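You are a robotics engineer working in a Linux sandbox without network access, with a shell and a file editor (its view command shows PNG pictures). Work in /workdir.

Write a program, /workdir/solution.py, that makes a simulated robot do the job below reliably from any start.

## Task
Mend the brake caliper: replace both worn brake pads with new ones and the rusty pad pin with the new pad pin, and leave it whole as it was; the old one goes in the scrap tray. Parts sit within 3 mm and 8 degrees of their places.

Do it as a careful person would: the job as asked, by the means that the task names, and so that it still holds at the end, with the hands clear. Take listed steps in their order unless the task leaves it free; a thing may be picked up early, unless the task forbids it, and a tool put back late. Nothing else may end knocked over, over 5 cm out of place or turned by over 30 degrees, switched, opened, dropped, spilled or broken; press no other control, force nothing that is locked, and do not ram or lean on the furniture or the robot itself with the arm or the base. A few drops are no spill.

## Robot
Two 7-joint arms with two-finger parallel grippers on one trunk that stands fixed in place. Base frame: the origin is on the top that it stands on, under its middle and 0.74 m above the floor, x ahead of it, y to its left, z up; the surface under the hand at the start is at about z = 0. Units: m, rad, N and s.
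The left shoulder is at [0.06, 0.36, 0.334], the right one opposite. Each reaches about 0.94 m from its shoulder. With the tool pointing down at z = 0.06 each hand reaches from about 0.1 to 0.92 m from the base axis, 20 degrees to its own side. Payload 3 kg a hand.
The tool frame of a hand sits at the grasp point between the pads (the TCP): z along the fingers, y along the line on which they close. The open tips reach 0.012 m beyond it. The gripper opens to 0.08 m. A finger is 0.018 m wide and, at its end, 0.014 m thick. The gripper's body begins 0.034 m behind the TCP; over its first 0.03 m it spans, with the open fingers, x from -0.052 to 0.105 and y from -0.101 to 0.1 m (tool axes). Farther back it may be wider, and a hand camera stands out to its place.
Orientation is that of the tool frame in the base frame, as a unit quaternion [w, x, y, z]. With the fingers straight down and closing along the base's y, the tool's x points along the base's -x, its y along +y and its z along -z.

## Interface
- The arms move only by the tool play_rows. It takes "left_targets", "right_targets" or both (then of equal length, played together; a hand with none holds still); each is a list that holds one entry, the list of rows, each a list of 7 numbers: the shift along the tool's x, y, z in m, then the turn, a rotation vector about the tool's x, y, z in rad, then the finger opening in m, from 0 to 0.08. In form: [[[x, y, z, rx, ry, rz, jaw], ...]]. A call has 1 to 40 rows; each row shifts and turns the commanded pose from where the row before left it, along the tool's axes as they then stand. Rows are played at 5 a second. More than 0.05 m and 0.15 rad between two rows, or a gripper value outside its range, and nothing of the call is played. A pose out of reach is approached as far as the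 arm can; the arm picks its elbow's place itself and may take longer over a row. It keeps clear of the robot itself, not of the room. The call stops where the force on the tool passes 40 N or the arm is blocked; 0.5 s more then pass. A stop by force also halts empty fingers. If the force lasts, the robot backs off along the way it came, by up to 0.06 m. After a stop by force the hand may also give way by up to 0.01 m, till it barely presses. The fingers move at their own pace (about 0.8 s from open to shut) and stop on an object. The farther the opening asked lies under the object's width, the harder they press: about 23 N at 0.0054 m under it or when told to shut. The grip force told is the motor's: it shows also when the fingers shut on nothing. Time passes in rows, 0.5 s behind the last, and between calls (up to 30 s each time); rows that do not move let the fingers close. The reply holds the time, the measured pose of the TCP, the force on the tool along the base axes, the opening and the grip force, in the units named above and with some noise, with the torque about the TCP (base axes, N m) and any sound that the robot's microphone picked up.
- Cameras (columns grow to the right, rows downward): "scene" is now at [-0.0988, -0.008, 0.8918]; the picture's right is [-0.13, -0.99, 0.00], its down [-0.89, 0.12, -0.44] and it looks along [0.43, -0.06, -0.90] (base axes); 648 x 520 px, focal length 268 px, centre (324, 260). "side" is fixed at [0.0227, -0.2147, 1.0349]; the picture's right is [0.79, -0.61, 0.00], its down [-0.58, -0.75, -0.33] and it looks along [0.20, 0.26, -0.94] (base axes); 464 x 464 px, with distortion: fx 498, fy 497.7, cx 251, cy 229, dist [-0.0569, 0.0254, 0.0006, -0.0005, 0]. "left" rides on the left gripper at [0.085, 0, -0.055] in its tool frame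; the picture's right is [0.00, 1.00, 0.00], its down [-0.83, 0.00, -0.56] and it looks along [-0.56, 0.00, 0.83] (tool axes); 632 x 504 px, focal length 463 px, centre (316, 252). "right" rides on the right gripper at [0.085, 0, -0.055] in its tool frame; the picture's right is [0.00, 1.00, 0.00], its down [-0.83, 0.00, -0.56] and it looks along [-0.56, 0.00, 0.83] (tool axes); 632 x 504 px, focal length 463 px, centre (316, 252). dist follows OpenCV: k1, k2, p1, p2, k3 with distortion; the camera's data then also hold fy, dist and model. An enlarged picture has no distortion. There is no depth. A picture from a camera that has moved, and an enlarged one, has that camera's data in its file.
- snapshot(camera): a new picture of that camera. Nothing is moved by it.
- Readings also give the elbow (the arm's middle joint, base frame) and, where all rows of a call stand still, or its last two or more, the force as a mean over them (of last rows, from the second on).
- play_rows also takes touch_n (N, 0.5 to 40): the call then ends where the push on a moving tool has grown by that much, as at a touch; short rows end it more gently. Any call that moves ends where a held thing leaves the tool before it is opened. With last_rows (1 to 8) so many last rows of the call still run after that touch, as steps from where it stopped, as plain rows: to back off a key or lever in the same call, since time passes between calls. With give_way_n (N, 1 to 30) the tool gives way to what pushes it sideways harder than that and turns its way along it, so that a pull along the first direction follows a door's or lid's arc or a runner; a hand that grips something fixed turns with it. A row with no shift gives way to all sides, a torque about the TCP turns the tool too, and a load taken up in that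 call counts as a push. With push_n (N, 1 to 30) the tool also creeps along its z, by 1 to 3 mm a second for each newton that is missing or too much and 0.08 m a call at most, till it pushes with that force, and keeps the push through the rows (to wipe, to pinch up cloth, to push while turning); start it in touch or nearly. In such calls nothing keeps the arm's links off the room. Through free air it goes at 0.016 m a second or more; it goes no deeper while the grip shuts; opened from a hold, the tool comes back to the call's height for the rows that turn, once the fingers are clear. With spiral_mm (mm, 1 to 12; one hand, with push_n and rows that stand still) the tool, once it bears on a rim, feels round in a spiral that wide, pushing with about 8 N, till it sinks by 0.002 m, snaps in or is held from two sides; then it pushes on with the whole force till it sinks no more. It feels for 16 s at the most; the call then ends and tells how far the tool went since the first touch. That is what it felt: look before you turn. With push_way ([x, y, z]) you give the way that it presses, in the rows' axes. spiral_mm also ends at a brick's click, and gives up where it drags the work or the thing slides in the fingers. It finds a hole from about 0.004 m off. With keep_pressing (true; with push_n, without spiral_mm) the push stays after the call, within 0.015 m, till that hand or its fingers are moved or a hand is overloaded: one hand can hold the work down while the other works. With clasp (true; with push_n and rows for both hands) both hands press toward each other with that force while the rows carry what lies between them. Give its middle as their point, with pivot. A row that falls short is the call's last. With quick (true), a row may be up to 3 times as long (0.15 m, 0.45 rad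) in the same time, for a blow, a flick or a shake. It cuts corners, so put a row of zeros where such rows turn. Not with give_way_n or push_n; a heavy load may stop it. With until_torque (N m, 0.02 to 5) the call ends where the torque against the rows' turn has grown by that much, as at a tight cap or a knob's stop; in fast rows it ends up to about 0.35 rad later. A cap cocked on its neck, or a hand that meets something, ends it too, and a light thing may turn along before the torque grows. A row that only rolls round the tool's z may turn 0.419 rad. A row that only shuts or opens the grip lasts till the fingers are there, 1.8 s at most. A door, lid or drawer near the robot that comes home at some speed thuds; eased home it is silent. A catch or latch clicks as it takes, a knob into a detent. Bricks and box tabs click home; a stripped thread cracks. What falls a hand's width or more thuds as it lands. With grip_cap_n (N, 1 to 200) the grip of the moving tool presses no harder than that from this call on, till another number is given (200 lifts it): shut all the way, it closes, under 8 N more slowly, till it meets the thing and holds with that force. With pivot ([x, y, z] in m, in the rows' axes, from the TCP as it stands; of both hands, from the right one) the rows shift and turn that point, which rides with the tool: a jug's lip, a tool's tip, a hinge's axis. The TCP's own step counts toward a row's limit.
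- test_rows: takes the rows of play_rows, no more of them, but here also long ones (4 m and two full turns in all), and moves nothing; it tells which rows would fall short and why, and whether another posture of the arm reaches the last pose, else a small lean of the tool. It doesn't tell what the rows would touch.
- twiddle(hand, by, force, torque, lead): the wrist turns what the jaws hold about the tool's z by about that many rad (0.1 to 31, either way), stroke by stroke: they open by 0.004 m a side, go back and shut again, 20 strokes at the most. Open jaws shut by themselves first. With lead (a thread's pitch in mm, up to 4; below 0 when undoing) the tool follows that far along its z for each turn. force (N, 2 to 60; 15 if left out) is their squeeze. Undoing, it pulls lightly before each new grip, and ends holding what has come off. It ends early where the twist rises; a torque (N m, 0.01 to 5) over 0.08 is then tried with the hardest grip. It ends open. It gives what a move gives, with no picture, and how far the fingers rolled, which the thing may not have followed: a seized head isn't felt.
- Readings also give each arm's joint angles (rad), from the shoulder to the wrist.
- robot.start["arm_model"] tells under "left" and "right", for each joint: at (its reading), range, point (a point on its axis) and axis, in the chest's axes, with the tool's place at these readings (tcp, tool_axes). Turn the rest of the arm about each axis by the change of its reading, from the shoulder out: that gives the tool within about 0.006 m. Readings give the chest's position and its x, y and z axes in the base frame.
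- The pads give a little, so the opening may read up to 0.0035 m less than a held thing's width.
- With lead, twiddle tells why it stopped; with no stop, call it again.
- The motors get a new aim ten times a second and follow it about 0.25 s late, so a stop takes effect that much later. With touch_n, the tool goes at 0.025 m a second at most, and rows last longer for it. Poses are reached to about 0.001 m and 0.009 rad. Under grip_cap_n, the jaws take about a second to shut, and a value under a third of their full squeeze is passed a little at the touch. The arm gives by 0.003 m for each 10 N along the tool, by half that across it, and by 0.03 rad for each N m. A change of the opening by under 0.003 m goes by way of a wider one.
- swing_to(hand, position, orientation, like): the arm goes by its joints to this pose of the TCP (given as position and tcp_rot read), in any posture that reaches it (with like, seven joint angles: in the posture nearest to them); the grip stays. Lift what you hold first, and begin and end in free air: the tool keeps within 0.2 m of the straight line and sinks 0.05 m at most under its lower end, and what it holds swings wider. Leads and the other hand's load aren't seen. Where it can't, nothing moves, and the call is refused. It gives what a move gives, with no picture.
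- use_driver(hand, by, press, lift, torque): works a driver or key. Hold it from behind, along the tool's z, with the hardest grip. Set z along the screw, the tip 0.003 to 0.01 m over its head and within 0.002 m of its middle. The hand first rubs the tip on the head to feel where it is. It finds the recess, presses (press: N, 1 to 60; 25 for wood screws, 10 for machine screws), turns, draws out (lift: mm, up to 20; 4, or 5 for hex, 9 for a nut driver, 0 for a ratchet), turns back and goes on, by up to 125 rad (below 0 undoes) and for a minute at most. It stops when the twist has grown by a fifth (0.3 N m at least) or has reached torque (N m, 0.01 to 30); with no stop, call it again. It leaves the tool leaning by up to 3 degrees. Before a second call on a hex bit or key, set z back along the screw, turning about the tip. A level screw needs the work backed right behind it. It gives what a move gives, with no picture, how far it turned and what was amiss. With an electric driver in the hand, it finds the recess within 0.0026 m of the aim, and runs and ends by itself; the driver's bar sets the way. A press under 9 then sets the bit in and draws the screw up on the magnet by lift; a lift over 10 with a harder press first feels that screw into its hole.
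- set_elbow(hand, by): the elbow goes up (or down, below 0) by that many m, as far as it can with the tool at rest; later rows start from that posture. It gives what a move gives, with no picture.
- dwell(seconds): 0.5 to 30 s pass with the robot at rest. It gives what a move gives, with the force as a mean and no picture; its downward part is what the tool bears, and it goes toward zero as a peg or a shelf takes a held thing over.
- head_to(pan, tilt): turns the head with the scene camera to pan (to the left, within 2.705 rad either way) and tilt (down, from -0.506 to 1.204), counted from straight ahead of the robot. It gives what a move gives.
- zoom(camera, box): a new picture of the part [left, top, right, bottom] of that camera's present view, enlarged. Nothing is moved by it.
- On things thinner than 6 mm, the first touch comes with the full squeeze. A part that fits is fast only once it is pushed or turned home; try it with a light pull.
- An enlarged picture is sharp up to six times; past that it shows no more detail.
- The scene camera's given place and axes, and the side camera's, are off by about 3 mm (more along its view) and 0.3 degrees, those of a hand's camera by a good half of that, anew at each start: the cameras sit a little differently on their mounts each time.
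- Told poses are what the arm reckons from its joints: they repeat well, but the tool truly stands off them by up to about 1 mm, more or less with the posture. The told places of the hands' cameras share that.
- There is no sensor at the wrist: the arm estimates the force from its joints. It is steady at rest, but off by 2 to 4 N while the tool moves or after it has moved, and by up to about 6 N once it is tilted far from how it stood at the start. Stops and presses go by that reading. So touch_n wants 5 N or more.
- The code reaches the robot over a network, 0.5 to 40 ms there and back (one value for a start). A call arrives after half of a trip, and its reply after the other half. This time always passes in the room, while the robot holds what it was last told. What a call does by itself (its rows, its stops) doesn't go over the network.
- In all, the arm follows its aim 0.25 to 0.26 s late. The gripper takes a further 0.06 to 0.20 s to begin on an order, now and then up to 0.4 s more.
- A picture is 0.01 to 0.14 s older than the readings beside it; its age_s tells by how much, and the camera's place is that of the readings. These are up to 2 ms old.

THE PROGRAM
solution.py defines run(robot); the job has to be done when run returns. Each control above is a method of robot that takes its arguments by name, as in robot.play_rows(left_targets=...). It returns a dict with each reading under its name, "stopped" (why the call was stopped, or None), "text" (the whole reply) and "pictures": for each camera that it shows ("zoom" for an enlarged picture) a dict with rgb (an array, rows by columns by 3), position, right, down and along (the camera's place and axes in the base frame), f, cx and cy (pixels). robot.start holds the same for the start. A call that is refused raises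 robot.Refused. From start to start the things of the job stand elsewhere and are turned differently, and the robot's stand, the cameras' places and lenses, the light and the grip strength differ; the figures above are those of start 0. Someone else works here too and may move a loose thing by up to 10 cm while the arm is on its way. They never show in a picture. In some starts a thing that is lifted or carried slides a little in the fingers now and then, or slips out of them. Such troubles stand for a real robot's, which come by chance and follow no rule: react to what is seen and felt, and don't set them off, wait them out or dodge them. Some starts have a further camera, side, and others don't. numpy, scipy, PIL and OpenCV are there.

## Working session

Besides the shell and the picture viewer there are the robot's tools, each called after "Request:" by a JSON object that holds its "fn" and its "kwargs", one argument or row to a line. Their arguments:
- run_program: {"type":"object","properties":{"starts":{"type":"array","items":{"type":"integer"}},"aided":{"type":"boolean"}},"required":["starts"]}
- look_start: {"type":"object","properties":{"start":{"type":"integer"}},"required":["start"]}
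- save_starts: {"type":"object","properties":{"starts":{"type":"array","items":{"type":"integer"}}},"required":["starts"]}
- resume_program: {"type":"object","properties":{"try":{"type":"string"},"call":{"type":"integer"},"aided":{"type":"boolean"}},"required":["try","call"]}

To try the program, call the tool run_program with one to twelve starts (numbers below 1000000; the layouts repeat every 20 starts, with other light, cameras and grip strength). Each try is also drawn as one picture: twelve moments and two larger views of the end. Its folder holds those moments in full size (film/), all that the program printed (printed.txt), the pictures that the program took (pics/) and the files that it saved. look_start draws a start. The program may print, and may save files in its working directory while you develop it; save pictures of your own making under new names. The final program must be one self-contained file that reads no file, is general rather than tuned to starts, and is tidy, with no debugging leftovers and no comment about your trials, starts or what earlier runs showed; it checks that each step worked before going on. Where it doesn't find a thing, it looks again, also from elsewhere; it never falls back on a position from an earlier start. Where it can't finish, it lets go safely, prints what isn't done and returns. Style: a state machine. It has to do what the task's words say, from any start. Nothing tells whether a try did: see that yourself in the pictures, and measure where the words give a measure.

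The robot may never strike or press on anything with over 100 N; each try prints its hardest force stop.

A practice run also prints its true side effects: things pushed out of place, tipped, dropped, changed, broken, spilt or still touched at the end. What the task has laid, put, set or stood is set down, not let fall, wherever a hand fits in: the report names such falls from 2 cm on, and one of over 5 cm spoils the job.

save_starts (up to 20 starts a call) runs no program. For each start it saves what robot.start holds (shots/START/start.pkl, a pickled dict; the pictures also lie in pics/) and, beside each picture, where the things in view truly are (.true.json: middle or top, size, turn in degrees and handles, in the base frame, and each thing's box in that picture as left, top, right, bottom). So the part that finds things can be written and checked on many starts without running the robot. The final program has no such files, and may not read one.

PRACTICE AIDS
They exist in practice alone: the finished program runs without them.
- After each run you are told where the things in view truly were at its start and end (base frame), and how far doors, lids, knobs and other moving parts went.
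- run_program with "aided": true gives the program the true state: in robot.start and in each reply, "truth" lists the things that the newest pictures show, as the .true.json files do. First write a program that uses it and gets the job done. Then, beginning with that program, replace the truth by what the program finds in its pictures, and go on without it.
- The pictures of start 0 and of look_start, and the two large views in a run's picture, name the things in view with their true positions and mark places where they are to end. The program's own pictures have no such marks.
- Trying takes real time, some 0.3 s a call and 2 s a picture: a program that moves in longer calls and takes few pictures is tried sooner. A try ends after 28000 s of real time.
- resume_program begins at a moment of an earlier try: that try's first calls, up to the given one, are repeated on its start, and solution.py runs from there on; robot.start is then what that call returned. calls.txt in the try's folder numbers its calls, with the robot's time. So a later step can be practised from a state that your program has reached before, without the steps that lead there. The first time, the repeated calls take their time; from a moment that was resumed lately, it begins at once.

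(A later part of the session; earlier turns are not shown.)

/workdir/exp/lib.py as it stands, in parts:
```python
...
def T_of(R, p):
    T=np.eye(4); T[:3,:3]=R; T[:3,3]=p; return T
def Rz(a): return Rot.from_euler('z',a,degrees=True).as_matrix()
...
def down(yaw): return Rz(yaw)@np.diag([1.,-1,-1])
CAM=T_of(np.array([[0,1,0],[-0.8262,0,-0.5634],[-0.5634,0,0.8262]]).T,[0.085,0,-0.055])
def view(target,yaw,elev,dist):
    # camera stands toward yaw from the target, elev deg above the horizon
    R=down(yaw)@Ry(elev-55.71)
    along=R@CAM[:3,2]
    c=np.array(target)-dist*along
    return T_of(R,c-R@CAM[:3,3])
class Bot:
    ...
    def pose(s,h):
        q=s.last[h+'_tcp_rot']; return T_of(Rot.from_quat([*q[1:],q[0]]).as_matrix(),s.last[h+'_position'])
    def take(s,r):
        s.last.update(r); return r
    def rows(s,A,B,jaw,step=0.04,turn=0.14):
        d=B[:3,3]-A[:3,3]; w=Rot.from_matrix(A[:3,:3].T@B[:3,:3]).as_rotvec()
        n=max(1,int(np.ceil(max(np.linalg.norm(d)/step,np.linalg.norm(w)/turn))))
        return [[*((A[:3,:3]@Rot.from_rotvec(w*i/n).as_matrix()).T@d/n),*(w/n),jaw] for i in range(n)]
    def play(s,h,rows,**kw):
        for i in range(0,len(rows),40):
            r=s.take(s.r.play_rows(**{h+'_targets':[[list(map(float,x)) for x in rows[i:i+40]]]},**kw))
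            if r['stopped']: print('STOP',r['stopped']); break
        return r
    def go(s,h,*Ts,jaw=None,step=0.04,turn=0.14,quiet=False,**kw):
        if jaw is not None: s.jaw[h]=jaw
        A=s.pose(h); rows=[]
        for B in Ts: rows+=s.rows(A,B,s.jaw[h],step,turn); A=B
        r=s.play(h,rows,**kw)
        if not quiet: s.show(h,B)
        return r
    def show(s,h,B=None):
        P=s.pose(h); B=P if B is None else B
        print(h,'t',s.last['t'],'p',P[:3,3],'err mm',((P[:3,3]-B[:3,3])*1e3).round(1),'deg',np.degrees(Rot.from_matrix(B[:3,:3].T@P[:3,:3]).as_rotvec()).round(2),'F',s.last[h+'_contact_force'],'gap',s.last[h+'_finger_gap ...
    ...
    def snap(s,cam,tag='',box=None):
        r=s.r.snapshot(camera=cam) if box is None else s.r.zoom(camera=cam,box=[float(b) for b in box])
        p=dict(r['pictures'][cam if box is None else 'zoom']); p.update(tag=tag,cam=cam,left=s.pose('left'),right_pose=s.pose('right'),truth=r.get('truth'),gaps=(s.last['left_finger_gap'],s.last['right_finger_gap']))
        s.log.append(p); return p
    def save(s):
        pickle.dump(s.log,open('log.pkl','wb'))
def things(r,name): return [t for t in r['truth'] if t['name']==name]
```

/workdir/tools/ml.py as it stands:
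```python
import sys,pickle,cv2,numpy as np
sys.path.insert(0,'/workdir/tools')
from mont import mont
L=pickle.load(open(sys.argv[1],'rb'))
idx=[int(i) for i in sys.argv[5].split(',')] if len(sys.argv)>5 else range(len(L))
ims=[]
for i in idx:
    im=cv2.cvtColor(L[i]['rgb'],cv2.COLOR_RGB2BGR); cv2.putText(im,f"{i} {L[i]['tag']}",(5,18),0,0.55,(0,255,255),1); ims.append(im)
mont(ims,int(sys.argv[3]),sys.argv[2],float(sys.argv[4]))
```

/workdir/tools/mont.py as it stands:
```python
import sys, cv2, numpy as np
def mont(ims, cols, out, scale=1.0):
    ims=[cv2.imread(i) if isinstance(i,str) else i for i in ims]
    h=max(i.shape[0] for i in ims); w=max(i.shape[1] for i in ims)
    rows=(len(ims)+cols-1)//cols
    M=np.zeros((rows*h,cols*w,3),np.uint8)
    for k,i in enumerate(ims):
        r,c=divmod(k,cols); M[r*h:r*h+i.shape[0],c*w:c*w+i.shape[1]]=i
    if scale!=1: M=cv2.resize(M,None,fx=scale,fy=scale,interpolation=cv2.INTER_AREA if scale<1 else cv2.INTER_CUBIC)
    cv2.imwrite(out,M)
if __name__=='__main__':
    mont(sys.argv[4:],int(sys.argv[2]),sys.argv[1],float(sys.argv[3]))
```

View /workdir/tmp/m.png

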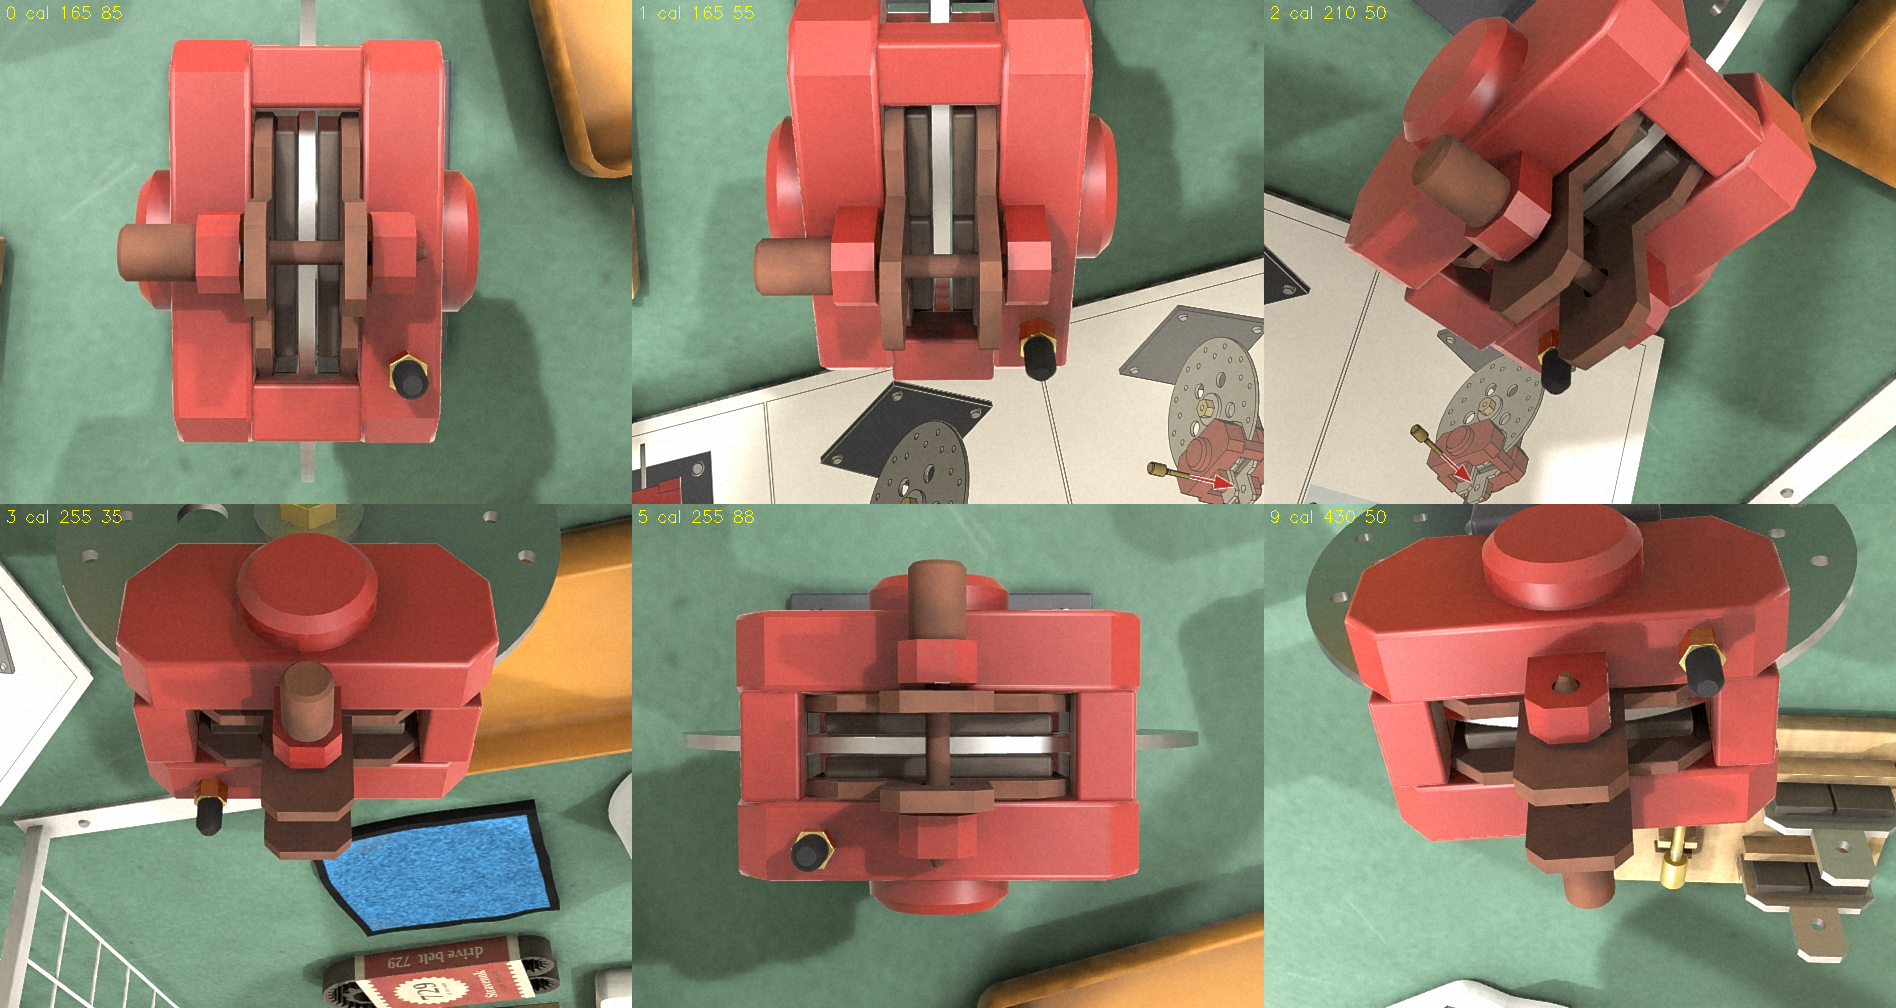

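View /workdir/tmp/m2.png

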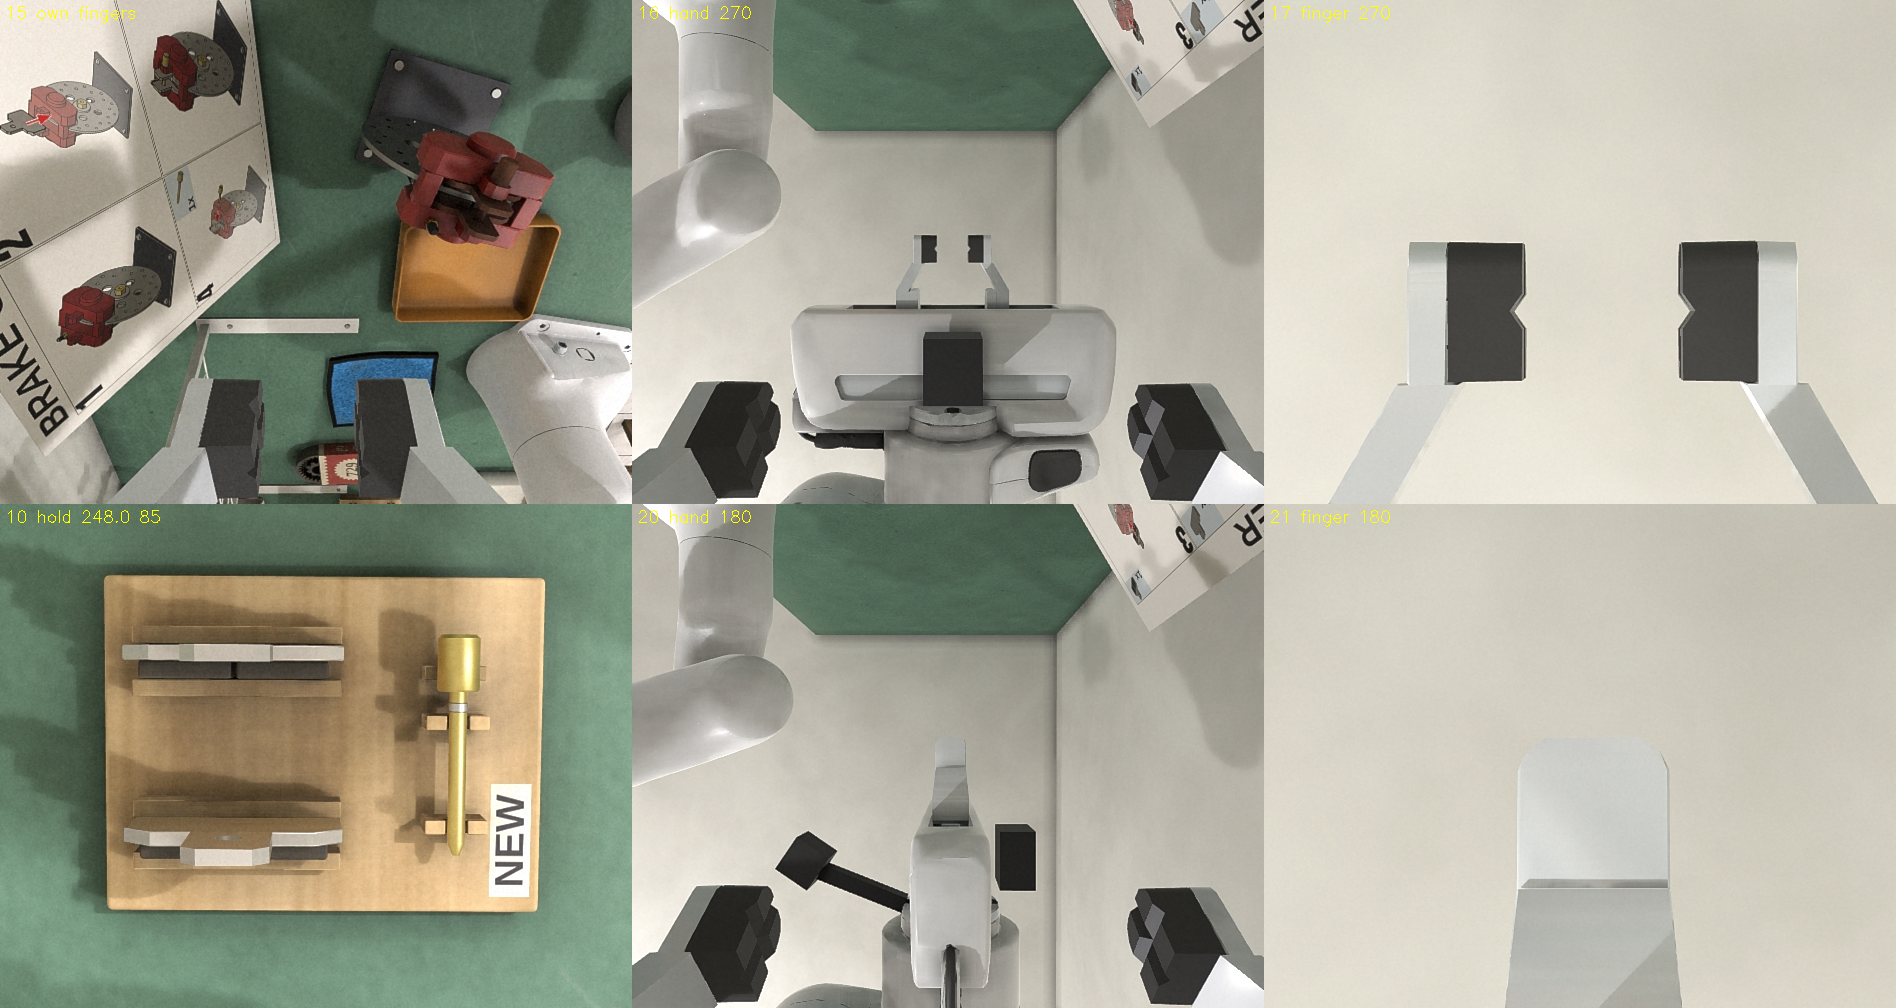

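```bash
cd /workdir && cat > exp/vis.py <<'EOF'
MM=1e-3
def unit(v): 
    v=np.asarray(v,float); return v/np.maximum(np.linalg.norm(v,axis=-1,keepdims=True),1e-12)
def apply(T,p): return np.asarray(p)@T[:3,:3].T+T[:3,3]
inv=np.linalg.inv
class Solid:
    def __init__(s,rings,drawn=True,hole=False):
        rings=np.array(rings,float)*MM; m,n=rings.shape[:2]
        s.points=rings.reshape(-1,3); mid=s.points.mean(0); nxt=np.roll(rings,-1,1)
        side=unit(np.cross(nxt[1:]-rings[:-1],nxt[:-1]-rings[1:]))
        caps=[np.tile(unit(np.cross(r-r.mean(0),np.roll(r,-1,0)-r.mean(0)).sum(0)),(1,n,1)) for r in(rings[0],rings[-1])]
        N=np.concatenate([caps[0],side,caps[1]]); on=np.concatenate([rings[:1],rings])
        N*=np.sign(((on-mid)*N).sum(-1,keepdims=True))
        keep=slice(n-1,m*n+1)
        s.normals=N.reshape(-1,3)[keep]; s.offsets=(N*on).sum(-1).ravel()[keep]
        around=np.stack([rings,nxt,N[:-1],N[1:]],2).reshape(-1,4,3)
        along=np.stack([rings[:-1],rings[1:],N[1:-1],np.roll(N[1:-1],1,1)],2).reshape(-1,4,3)
        s.edges=np.concatenate([around,along]); s.drawn=drawn; s.hole=hole
        if hole:
            s.edges=around; s.edges[:n,3]=s.edges[:n,2]; s.edges[n:,2]=s.edges[n:,3]
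    def hides(s,pts,eye,grow):
        h=pts@s.normals.T-s.offsets-grow; d=unit(eye-pts)@s.normals.T
        t=-h/np.where(np.abs(d)<1e-9,1e-9,d)
        a=np.where(d<-1e-9,t,-np.inf).max(1); b=np.where(d>=-1e-9,t,np.inf).min(1)
        return (b>np.maximum(a,0))
def prism(profile,x0,x1,**k): return Solid([[(x,y,z) for y,z in profile] for x in(x0,x1)],**k)
def mirrored(half): return list(half)+[(-y,z) for y,z in half[::-1]]
def block(x0,x1,y0,y1,z0,z1,**k): return prism([(y0,z0),(y1,z0),(y1,z1),(y0,z1)],x0,x1,**k)
def turned(profile,z=0,n=24,**k):
    a=np.arange(n)*2*np.pi/n
    return Solid([np.c_[np.full(n,x),r*np.cos(a),z+r*np.sin(a)] for x,r in profile],**k)
def all_edges(solids): return np.concatenate([s.edges for s in solids if s.drawn])
def samples(solids,eye,step,others=()):
    E=all_edges(solids); own=np.concatenate([np.full(len(s.edges),i) for i,s in enumerate(solids) if s.drawn])
    v=unit(eye-(E[:,0]+E[:,1])/2); a=(v*E[:,2]).sum(1); b=(v*E[:,3]).sum(1)
    sharp=(E[:,2]*E[:,3]).sum(1)<0.85
    ok=np.flatnonzero((a*b<0)|(sharp&(a>0)&(b>0)))
    L=np.linalg.norm(E[ok,1]-E[ok,0],axis=1); n=np.maximum(1,np.round(L/step)).astype(int)
    idx=np.repeat(ok,n); t=np.concatenate([(np.arange(k)+.5)/k for k in n])
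    P=E[idx,0]+(E[idx,1]-E[idx,0])*t[:,None]; vis=np.ones(len(P),bool)
    for i,s in enumerate(solids):
        if s.hole: continue
        holes=np.array([q.hole for q in solids])[own[idx]]
        vis&=(own[idx]==i)|~np.where(holes,s.hides(P,eye,-5e-5),s.hides(P,eye,1e-4))
    for ss,T in others:
        for s in ss:
            if not s.hole: vis&=~s.hides(apply(T,P),apply(T,eye),5e-4)
    return idx[vis],t[vis],(a*b<0)[idx[vis]]
class Pic:
    def __init__(s,d):
        s.d=d; s.rgb=d['rgb']; s.f=d['f']; s.c=np.array([d['cx'],d['cy']])-0.5
        s.T=T_of(Rot.from_matrix(np.array([d['right'],d['down'],d['along']]).T).as_matrix(),d['position'])
        s.img=cv2.GaussianBlur(np.sqrt(s.rgb.astype(np.float32)+8)*16,(0,0),0.8)
    def proj(s,Pc): return Pc[...,:2]/Pc[...,2:]*s.f+s.c
    def search(s,uv,nrm,reach):
        k=np.arange(-reach-1,reach+1.01,0.5); tan=nrm[:,::-1]*[1,-1]
        prof=0
        for o in(-3,-1.5,0,1.5,3):
            g=(uv[:,None]+nrm[:,None]*k[None,:,None]+tan[:,None]*o).astype(np.float32)
            prof=prof+cv2.remap(s.img,g[...,0],g[...,1],cv2.INTER_LINEAR,borderMode=cv2.BORDER_REPLICATE)/5
        G=np.linalg.norm(prof[:,2:]-prof[:,:-2],axis=2); k=k[2:-2]
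        l,c,r=G[:,:-2],G[:,1:-1],G[:,2:]
        sc=np.where((c>=l)&(c>r),np.sqrt(c)*np.exp(-0.5*(k/(0.7*reach))**2),0); j=sc.argmax(1); i=np.arange(len(j))
        off=k[j]+0.25*(l[i,j]-r[i,j])/np.minimum(l[i,j]-2*c[i,j]+r[i,j],-1e-6)
        st=np.where(sc[i,j]>0,c[i,j],0)
        return np.where(st>0,off,0),st
def match(pic,solids,Tco,step,reach,others=()):
    idx,t,sil=samples(solids,inv(Tco)[:3,3],step,others); E=all_edges(solids)
    P=E[idx,0]+(E[idx,1]-E[idx,0])*t[:,None]; D=unit(E[idx,1]-E[idx,0])
    uv=pic.proj(apply(Tco,P)); tan=unit(pic.proj(apply(Tco,P+D*1e-4))-uv); nrm=tan[:,::-1]*[1,-1]
    h,w=pic.rgb.shape[:2]; ok=(uv>4).all(1)&(uv<[w-5,h-5]).all(1)
    idx,t,uv,nrm,sil=idx[ok],t[ok],uv[ok],nrm[ok],sil[ok]
    if not len(idx): return dict(idx=idx,t=t,uv=uv,nrm=nrm,tgt=uv,w=t,off=t,sil=sil)
    off,st=pic.search(uv,nrm,reach)
    return dict(idx=idx,t=t,uv=uv,nrm=nrm,tgt=uv+nrm*off[:,None],w=np.clip((st-2)/10,0,1),off=off,sil=sil)
def twist(x): return T_of(Rot.from_rotvec(np.radians(x[3:6])).as_matrix(),np.array(x[:3])*MM)
def draw(pic,ms,scale=2):
    im=cv2.resize(cv2.cvtColor(pic.rgb,cv2.COLOR_RGB2BGR),None,fx=scale,fy=scale,interpolation=cv2.INTER_CUBIC)
    for m in ms if isinstance(ms,list) else [ms]:
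      for p,o,w in zip(m['uv'],m['off'],m['w']):
        c=(0,255,0) if abs(o)<1 and w>0.2 else (255,255,0)
        cv2.circle(im,tuple(np.round(((p+.5)*scale-.5)*16).astype(int)),16,c,-1,cv2.LINE_AA,4)
    return im
def bundle(pics,build,params,free,poses,prior,reaches,step=1.5*MM):
    """params: dict; build(params)->solids; poses(params,i)->Tco"""
    p0=dict(params); params=dict(params)
    for reach in reaches:
        S=build(params); ms=[match(p,S,poses(params,i),step,reach) for i,p in enumerate(pics)]
        def res(pp):
            E=all_edges(build(pp)); out=[]
            for i,(p,m) in enumerate(zip(pics,ms)):
                P=E[m['idx'],0]+(E[m['idx'],1]-E[m['idx'],0])*m['t'][:,None]
                out.append(((p.proj(apply(poses(pp,i),P))-m['tgt'])*m['nrm']).sum(1))
            return np.concatenate(out)
        r=res(params); J=np.array([(res({**params,k:params[k]+1e-3})-r)/1e-3 for k in free]).T
        w0=np.concatenate([m['w'] for m in ms]); W=np.array([1/prior(k)**2 for k in free]); d0=np.array([params[k]-p0[k] for k in free]); dx=np.zeros(len(free))
        for it in range(8):
            w=w0/(1+((r+J@dx)/max(0.5,reach/4))**2)**2
            dx=np.linalg.solve(J.T@(J*w[:,None])+np.diag(W)*4,-J.T@(w*r)-4*W*d0)
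        for k,d in zip(free,dx): params[k]+=d
    print('inliers',np.mean((np.abs(r)<1)&(w0>0.2)).round(2),'n',len(r))
    return params,ms
EOF
cat > exp/fit_cal.py <<'EOF'
exec(open('/workdir/exp/lib.py').read()); exec(open('/workdir/exp/vis.py').read())
import sys; sys.path.insert(0,'/workdir/tools'); from mont import mont
L=pickle.load(open('/workdir/runs/003_start18/log.pkl','rb'))
for d in L[:4]:
    M=inv(d['right_pose'])@Pic(d).T; print(M[:3,3]*1e3, Rot.from_matrix(CAM[:3,:3].T@M[:3,:3]).as_rotvec(degrees=True), d['f'],d['cx'],d['cy'])
pics=[Pic(d) for d in L[:10]]
def build(p):
    S=[]
    for s in(1,-1):
        S.append(prism(mirrored([(p['ty'],p['top']),(p['ly'],p['z1']),(p['ly'],p['z2']),(p['by'],p['bot'])]),s*p['xi'],s*p['xo']))
        S.append(prism(mirrored([(p['lt'],p['lz']),(p['lw'],p['lz1']),(p['lw'],p['top']-1)]),s*p['lxi'],s*p['lxo']))
        S.append(block(-p['xi'],p['xi'],s*p['wy'],s*p['bry'],p['brb'],p['brz']))
        S.append(turned([(s*28,p['br']),(s*p['bx1'],p['br']),(s*p['bx2'],p['br2'])],p['bz']))
        S.append(prism(mirrored([(p['tt'],p['tz']),(p['tw'],p['tz1']),(p['tw'],170)]),s*p['txi'],s*p['txo']))
        S.append(prism(mirrored([(20,172),(30,164),(30,140)]),s*p['txi'],s*p['txo'],drawn=False))
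        S.append(block(s*3,s*7.5,-27,27,140,166,drawn=False))
    S.append(turned([(-p['dx'],p['dr']),(p['dx'],p['dr'])],p['dz'],n=64))
    S.append(turned([(p['lxo'],p['hr']),(p['hx']-1,p['hr']),(p['hx'],p['hr']-1)],p['pz']))
    S.append(turned([(-20,p['sr']),(p['lxo'],p['sr'])],p['pz']))
    S.append(block(-25,-16,22,32,170,187,drawn=False))
    return S
P=dict(ty=38,top=172,ly=45,z1=164,z2=144,by=36,bot=132,xi=12,xo=29.5,lt=4,lz=188,lw=8,lz1=184,lxi=13,lxo=22,wy=30.5,bry=44,brb=161,brz=171,br=16,bx1=37,bx2=40,br2=13,bz=151,tt=7,tz=199,tw=11,tz1=195,txi=7.5,txo=11.5,dx=2,dr=75,dz=85,hr=6,hx=38,pz=181,sr=2.4)
dims=list(P)
P.update(x=235,y=10,yaw=-105); P.update({f'c{i}':0 for i in range(6)}); P.update({f'v{j}_{i}':0 for i in range(6) for j in range(10)})
def poses(p,j):
    return inv(pics[j].T@twist([p[f'c{i}']+p[f'v{j}_{i}'] for i in range(6)]))@T_of(Rz(p['yaw']),[p['x']*MM,p['y']*MM,0])
def prior(k):
    if k[0]=='v' : return 0.3 if int(k[-1])<3 else 0.05
    if k[0]=='c': return 2 if int(k[-1])<3 else 0.2
    if k=='pz': return 0.01
    return 3
P,ms=bundle(pics,build,P,[k for k in P if k not in dims and k[0]!='v'],poses,prior,[16,12,8])
P,ms=bundle(pics,build,P,list(P),poses,prior,[12,10,8,6,4,3,3])
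print({k:round(float(v),2) for k,v in P.items() if k[0]!='v'})
print(np.array([[P[f'v{j}_{i}'] for i in range(6)] for j in range(10)]).round(2))
mont([draw(pics[i],ms[i],1.5) for i in(0,2,3,9)],2,'/workdir/tmp/m.png')
EOF
time python3 exp/fit_cal.py
```

```text
[ 84.2164  -0.7446 -54.5478] [-0.0002  0.0751 -0.0147] 926.8 316.0 252.0
[ 84.6666  -0.3948 -53.9735] [ 0.0073 -0.0513 -0.0291] 926.8 316.0 252.0
[ 85.0917  -0.355  -54.422 ] [ 0.027  -0.057  -0.0143] 926.8 316.0 252.0
[ 85.5034  -0.221  -54.5233] [ 0.076  -0.1511 -0.1001] 926.8 316.0 252.0
inliers 0.36 n 10175
inliers 0.82 n 10076
{'ty': 38.13, 'top': 169.39, 'ly': 46.02, 'z1': 161.95, 'z2': 143.11, 'by': 33.63, 'bot': 128.67, 'xi': 12.28, 'xo': 29.72, 'lt': 4.02, 'lz': 188.0, 'lw': 8.05, 'lz1': 183.95, 'lxi': 13.4, 'lxo': 22.07, 'wy': 30.92, 'bry': 43.76, 'brb': 156.98, 'brz': 168.91, 'br': 17.09, 'bx1': 36.02, 'bx2': 39.02, 'br2': 14.03, 'bz': 148.96, 'tt': 7.01, 'tz': 198.97, 'tw': 11.02, 'tz1': 194.96, 'txi': 7.44, 'txo': 11.57, 'dx': 1.89, 'dr': 77.35, 'dz': 86.26, 'hr': 6.0, 'hx': 38.21, 'pz': 181.0, 'sr': 2.51, 'x': 235.55, 'y': 9.39, 'yaw': -104.88, 'c0': 1.09, 'c1': 0.52, 'c2': 0.75, 'c3': -0.23, 'c4': 0.19, 'c5': -0.04}
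[[ 0.09 -0.4   0.11  0.04 -0.03 -0.  ]
 [ 0.07 -0.21  0.04  0.03 -0.    0.  ]
 [-0.23  0.2   0.31 -0.02 -0.02  0.04]
 [ 0.19 -0.06  0.17  0.01  0.04  0.05]
 [-0.01 -0.02 -0.22 -0.02  0.03  0.04]
 [ 0.07 -0.03 -0.14 -0.02  0.    0.04]
 [-0.36  0.22 -0.31 -0.02 -0.02 -0.03]
 [ 0.05 -0.12 -0.02  0.02  0.01 -0.01]
 [ 0.04  0.24 -0.04 -0.02  0.01 -0.05]
 [ 0.1   0.19  0.09  0.01 -0.01 -0.05]]
real	0m6.795s
user	0m7.646s
sys	0m0.135s
```

View /workdir/tmp/m.png

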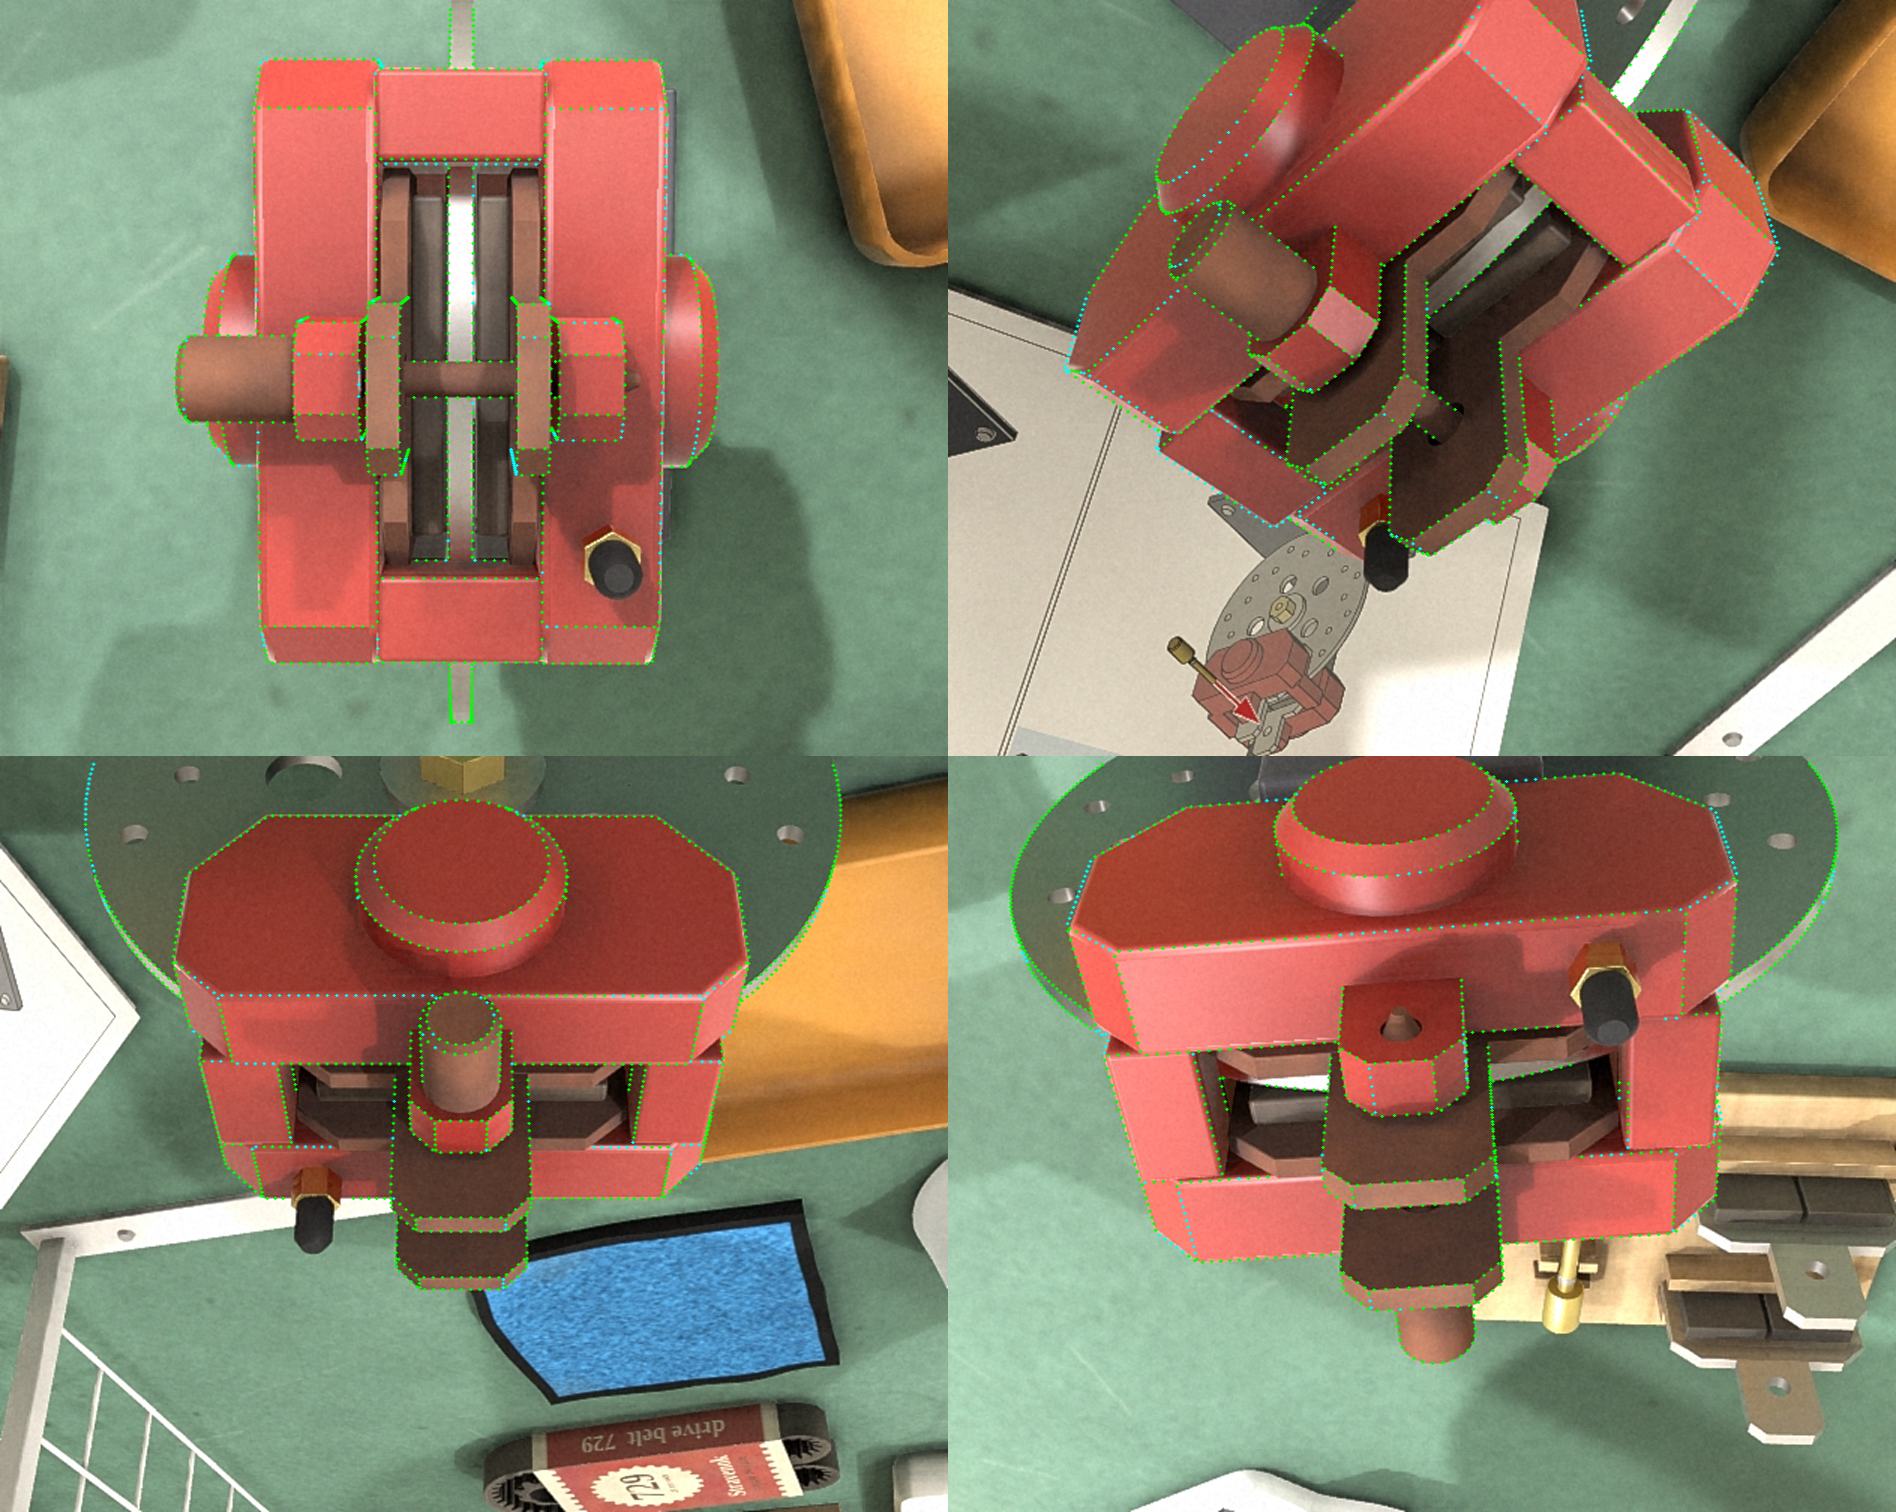

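```bash
cd /workdir && cat > exp/e2.py <<'EOF'
def zoom_on(b,h,p,half,tag):
    c=apply(inv(b.pose(h)@CAM),p); u,v=c[:2]/c[2]*463.4+[316,252]; w=half/c[2]*463.4
    return b.snap(h,tag,[u-w,v-w*504/632,u+w,v+w*504/632])
def run(robot):
    b=Bot(robot); s=robot.start
    np_=things(s,'new brake pad'); H=np.mean([t['centre'] for t in np_],0); pin=np.array(things(s,'new pad pin')[0]['centre']); hy=np_[0]['yaw']
    b.go('left',T_of(down(180),[0.42,0.36,0.5]))
    b.snap('left','fingers',[0,340,206,504]);b.snap('left','fingers',[426,340,632,504])
    B=T_of(down(255),[0.3,-0.1,0.3])
    b.go('right',B)
    for i in range(5):
        b.take(robot.dwell(seconds=0.5)); b.show('right',B)
    print('zero rows')
    for i in range(3):
        b.play('right',[[0,0,0,0,0,0,0.08]]); b.show('right',B)
    print('small steps')
    for i in range(6):
        b.play('right',[[0,0,0.0002,0,0,0,0.08]]); b.show('right',B)
    r=robot.snapshot(camera='right'); print(r['text'],list(r))
    for yaw,el in[(340,30),(360+hy+130,35),(360+hy+180,40),(360+hy+180,80),(360+hy+40,50)]:
        r=b.go('right',view((H+H+pin)/3,yaw,max(el,50) if yaw==340 else el,0.17)); 
        b.snap('right',f'hold {yaw} {el}',[316-211,252-168,316+211,252+168]); zoom_on(b,'right',pin,0.04,'pin')
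    b.go('right',B)
    A=b.pose('right')
    r=robot.test_rows(right_targets=[[[0,0,0,0,0,-3.0,0.08],[0,0,0,0,0,-1.0,0.08],[0,0,0,0,0,4.0,0.08],[0.3,0,0,0,0,0,0.08]]]); print({k:v for k,v in r.items() if k!='truth'})
    r=robot.test_rows(right_targets=[[[0,0,0.05,0,0,0,0.08]]]); print({k:v for k,v in r.items() if k!='truth'})
    r=robot.test_rows(right_targets=[b.rows(A,T_of(down(255),[0.114,-0.05,0.036]),0.03,9,9)]); print(r['text'])
    r=robot.test_rows(right_targets=[b.rows(A,T_of(down(289),[0.125,-0.22,0.036]),0.03,9,9)]); print(r['text'])
    tr=things(s,'scrap tray')[0]
    for yaw,el in[(255,75),(330,60)]:
        b.go('right',view(tr['top'],yaw,el,0.42)); b.snap('right','tray',[316-158,252-126,316+158,252+126])
    for yaw,el in[(330,55),(300,45),(380,45)]:
        b.go('right',view([0,0,0.1],yaw,el,0.42)); b.snap('right','post')
    b.save()
EOF
cat exp/lib.py exp/vis.py exp/e2.py > solution.py
```

```text
(no output)
```

Request:
{"fn": "run_program", "kwargs": {
  "starts": [12],
  "aided": true
}}

```text
start 12: the program ran to its end; ended at 40 s after 49 calls; force stops 0; side effects: none; picture: runs/004_start12/film.png
truly, at the start (base frame, m): new brake pad middle [0.255, -0.153, 0.044], turned -124.0 degrees; new brake pad middle [0.283, -0.112, 0.044], turned -124.0 degrees; new pad pin middle [0.216, -0.098, 0.027], turned 1.0 degrees; worn brake pad middle [0.283, 0.053, 0.168], turned -105.0 degrees; worn brake pad middle [0.287, 0.067, 0.168], turned 75.0 degrees; rusty pad pin middle [0.283, 0.054, 0.181], turned -105.0 degrees; scrap tray top [0.24, 0.222, 0.004], turned -69.0 degrees; brake leaflet middle [0.501, 0.05, 0.133], turned -84.0 degrees
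truly, at the end (base frame, m): new brake pad middle [0.255, -0.153, 0.044], turned -124.0 degrees; new brake pad middle [0.283, -0.112, 0.044], turned -124.0 degrees; new pad pin middle [0.216, -0.098, 0.027], turned 1.0 degrees; worn brake pad middle [0.283, 0.053, 0.168], turned -105.0 degrees; worn brake pad middle [0.287, 0.067, 0.168], turned 75.0 degrees; rusty pad pin middle [0.283, 0.054, 0.181], turned -105.0 degrees; scrap tray top [0.24, 0.222, 0.004], turned -69.0 degrees; scrap tray middle [0.24, 0.222, 0.015], turned -69.0 degrees; pad holder middle [0.249, -0.118, 0.014], turned -124.0 degrees; brake leaflet middle [0.501, 0.05, 0.133], turned -84.0 degrees
 [ 0.2526 -0.1201  0.1189] err mm [15.4 21.9 -1.8] deg [ -0.2  -18.4    0.22] F [0.1, 0.9, -0.9] gap 0.0799 0.0 q [1.555, -0.288, -0.911, 3.025, -0.799, 0.276, -2.691]
right t 27.2 p [ 0.2531 -0.1395  0.1229] err mm [-0.2  0.6  0.6] deg [ 0.02  0.12 -7.09] F [1.2, 1.8, -2.4] gap 0.0799 0.1 q [1.651, -0.469, -1.159, 3.032, -0.93, 0.428, -0.394]
right t 28.8 p [ 0.2995 -0.1001  0.2997] err mm [-0.5 -0.1 -0.3] deg [-0.27 -0.21 -0.05] F [0.9, 0.2, -2.0] gap 0.0799 0.1 q [1.593, -0.761, -0.731, 2.686, -0.527, 1.131, -0.049]
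{'stopped': None, 'text': "right hand would fall short: row 4 (row 4: the arm would meet the robot's body; short by 0.054 m and 0.0 rad; no clear posture reaches the last pose from here; it does with the tool turned by [-0.122, 0.227, 0.0] rad about the base axes)", 'right hand would fall short': "row 4 (row 4: the arm would meet the robot's body; short by 0.054 m and 0.0 rad; no clear posture reaches the last pose from here; it does with the tool turned by [-0.122, 0.227, 0.0] rad about the base axes)", 'pictures': {}}
{'stopped': None, 'text': 'every row is in reach', 'every row is in reach': '', 'pictures': {}}
right hand would fall short: row 1 (row 1: the arm would meet the robot's body; short by 0.016 m and 0.0 rad; no clear posture reaches the last pose from here; it does with the tool turned by [-0.122, 0.227, 0.0] rad about the base axes)
right hand would fall short: row 1 (row 1: the arm would meet the robot's body; short by 0.19 m and 0.349 rad; no clear posture reaches the last pose from here; it does with the tool turned by [-0.227, 0.122, 0.0] rad about the base axes)
right t 30.9 p [0.2293 0.1779 0.3285] err mm [ 1.4  1.  -1.2] deg [0.06 0.08 0.18] F [-2.0, -0.8, -1.0] gap 0.0799 0.1 q [1.92, 0.344, -0.75, 1.681, 0.182, 1.548, -0.182]
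right t 33.5 p [0.3525 0.1565 0.307 ] err mm [ 0.5 -0.8  0.5] deg [-0.22  0.16 -0.21] F [-0.6, 2.4, -0.8] gap 0.0799 0.0 q [1.724, 0.206, -0.688, 1.927, 0.061, 1.059, -1.606]
right t 35.8 p [ 0.1343 -0.0777  0.3892] err mm [-0.1 -0.1 -0.9] deg [0.41 0.01 0.02] F [0.0, 1.4, -2.0] gap 0.0799 0.1 q [1.71, -0.927, -0.311, 2.663, -0.244, 1.375, -1.052]
right t 37.2 p [ 0.1007 -0.1749  0.3591] err mm [-0.9  1.1  0.4] deg [ 0.11 -0.2   0.44] F [0.2, 1.9, -1.0] gap 0.0799 0.0 q [1.473, -1.485, -0.187, 2.985, -0.072, 1.487, -0.644]
right t 39.9 p [0.1904 0.0698 0.3581] err mm [-0.6  0.3 -0.6] deg [-0.31 -0.41 -0.58] F [0.7, 0.4, -1.5] gap 0.0799 0.1 q [2.243, -0.421, -0.922, 2.246, -0.176, 1.271, -2.056]
```

```bash
cd /workdir && head -c 3600 runs/004_start12/printed.txt | cut -c1-230; python3 tools/ml.py runs/004_start12/log.pkl tmp/m.png 3 1 2,3,4,5,6,7,1,12,14
```

```text
left t 1.3 p [0.4198 0.3604 0.5   ] err mm [-0.2  0.4  0. ] deg [ 0.11 -0.23 -0.  ] F [0.2, -0.2, -0.1] gap 0.0799 0.1 q [0.077, -0.62, -0.056, 2.229, -0.03, 1.529, 0.031]
right t 3.9 p [ 0.3    -0.1003  0.3008] err mm [ 0.  -0.3  0.8] deg [-0.14  0.18  0.11] F [1.4, 1.3, -1.3] gap 0.0799 0.1 q [0.611, -0.585, 0.209, 2.707, 0.134, 1.016, -0.593]
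right t 4.9 p [ 0.2997 -0.1001  0.3007] err mm [-0.3 -0.1  0.7] deg [-0.05  0.25 -0.05] F [0.9, 2.0, -1.7] gap 0.0799 0.1 q [0.611, -0.585, 0.209, 2.707, 0.134, 1.016, -0.592]
right t 5.9 p [ 0.2997 -0.1001  0.3007] err mm [-0.3 -0.1  0.7] deg [-0.05  0.25 -0.05] F [0.8, 1.9, -1.9] gap 0.0799 0.0 q [0.611, -0.585, 0.209, 2.707, 0.133, 1.016, -0.592]
right t 6.9 p [ 0.2997 -0.1001  0.3006] err mm [-0.3 -0.1  0.6] deg [-0.05  0.25 -0.05] F [0.6, 2.0, -1.8] gap 0.0799 0.1 q [0.611, -0.585, 0.209, 2.707, 0.133, 1.016, -0.592]
right t 7.9 p [ 0.2997 -0.1001  0.3007] err mm [-0.3 -0.1  0.7] deg [-0.05  0.25 -0.05] F [1.0, 2.2, -2.0] gap 0.0799 0.0 q [0.611, -0.585, 0.209, 2.707, 0.133, 1.016, -0.592]
right t 8.9 p [ 0.2997 -0.1001  0.3007] err mm [-0.3 -0.1  0.7] deg [-0.05  0.25 -0.05] F [0.8, 2.0, -1.9] gap 0.0799 0.0 q [0.611, -0.585, 0.209, 2.707, 0.133, 1.016, -0.592]
zero rows
right t 9.6 p [ 0.2997 -0.1001  0.3007] err mm [-0.3 -0.1  0.7] deg [-0.05  0.25 -0.05] F [1.0, 1.9, -1.8] gap 0.0799 0.1 q [0.611, -0.585, 0.209, 2.707, 0.133, 1.016, -0.592]
right t 10.3 p [ 0.2997 -0.1001  0.3007] err mm [-0.3 -0.1  0.7] deg [-0.05  0.25 -0.05] F [0.8, 2.0, -1.9] gap 0.0799 0.1 q [0.611, -0.585, 0.209, 2.707, 0.133, 1.016, -0.592]
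right t 11.0 p [ 0.2997 -0.1001  0.3007] err mm [-0.3 -0.1  0.7] deg [-0.05  0.25 -0.05] F [0.8, 2.0, -1.9] gap 0.0799 0.1 q [0.611, -0.585, 0.209, 2.707, 0.133, 1.016, -0.592]
small steps
right t 11.7 p [ 0.2997 -0.1001  0.3007] err mm [-0.3 -0.1  0.7] deg [-0.05  0.25 -0.05] F [0.6, 2.1, -2.1] gap 0.0799 0.1 q [0.611, -0.585, 0.209, 2.707, 0.133, 1.016, -0.592]
right t 12.4 p [ 0.2997 -0.1001  0.3007] err mm [-0.3 -0.1  0.7] deg [-0.05  0.25 -0.05] F [0.9, 2.1, -2.2] gap 0.0799 0.0 q [0.611, -0.585, 0.209, 2.707, 0.133, 1.016, -0.592]
right t 13.1 p [ 0.2997 -0.1001  0.3007] err mm [-0.3 -0.1  0.7] deg [-0.05  0.25 -0.05] F [0.7, 2.2, -2.0] gap 0.0799 0.1 q [0.611, -0.585, 0.209, 2.707, 0.133, 1.016, -0.592]
right t 13.8 p [ 0.2998 -0.1001  0.2996] err mm [-0.2 -0.1 -0.4] deg [-0.05  0.25 -0.05] F [0.9, 2.3, -2.2] gap 0.0799 0.0 q [0.611, -0.583, 0.209, 2.71, 0.134, 1.012, -0.592]
right t 14.6 p [ 0.2998 -0.1001  0.2996] err mm [-0.2 -0.1 -0.4] deg [-0.05  0.25 -0.05] F [0.9, 2.3, -2.1] gap 0.0799 0.1 q [0.611, -0.583, 0.209, 2.709, 0.134, 1.012, -0.592]
right t 15.3 p [ 0.2998 -0.1001  0.2996] err mm [-0.2 -0.1 -0.4] deg [-0.05  0.25 -0.05] F [0.8, 2.3, -2.2] gap 0.0799 0.1 q [0.611, -0.583, 0.209, 2.709, 0.134, 1.012, -0.592]
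taken ['stopped', 'text', 'taken', 'truth', 'pictures']
right t 18.0 p [ 0.2702 -0.1272  0.1219] err mm [ 0.8  0.4 -0.4] deg [ 0.52  0.15 -0.2 ] F [1.9, -0.2, -0.5] gap 0.0799 0.1 q [0.979, -0.206, -0.169, 2.976, 0.15, 0.403, -2.121]
right t 19.4 p [ 0.2911 -0.1161  0.1146] err mm [-0.3  0.7  0.1] deg [-0.04 -0.29  0.06] F [0.6, -0.7, -2.3] gap 0.0799 0.1 q [1.044, -0.014, -0.304, 2.723, 0.309, 0.757, -2.765]
right t 21.4 p [ 0.2704 -0.0932  0.1177] err mm [0.3 0.  0. ] deg [-0.15 -0.13  0.15] F [-1.1, 1.2, -1.5] gap 0.0799 0.0 q [1.101, -0.033, -0.194, 2.731, -0.042, 0.717, -3.173]
right t 23.1 p [ 0.2526 -0.1201  0.1189] err mm [15.4 21.9 -1.8] deg [ -0.2  -18.4    0.22] F [0.1, 0.9, -0.9] gap 0.0799 0.0 q [1.555, -0.288, -0.911, 3.025, -0.799, 0.
```

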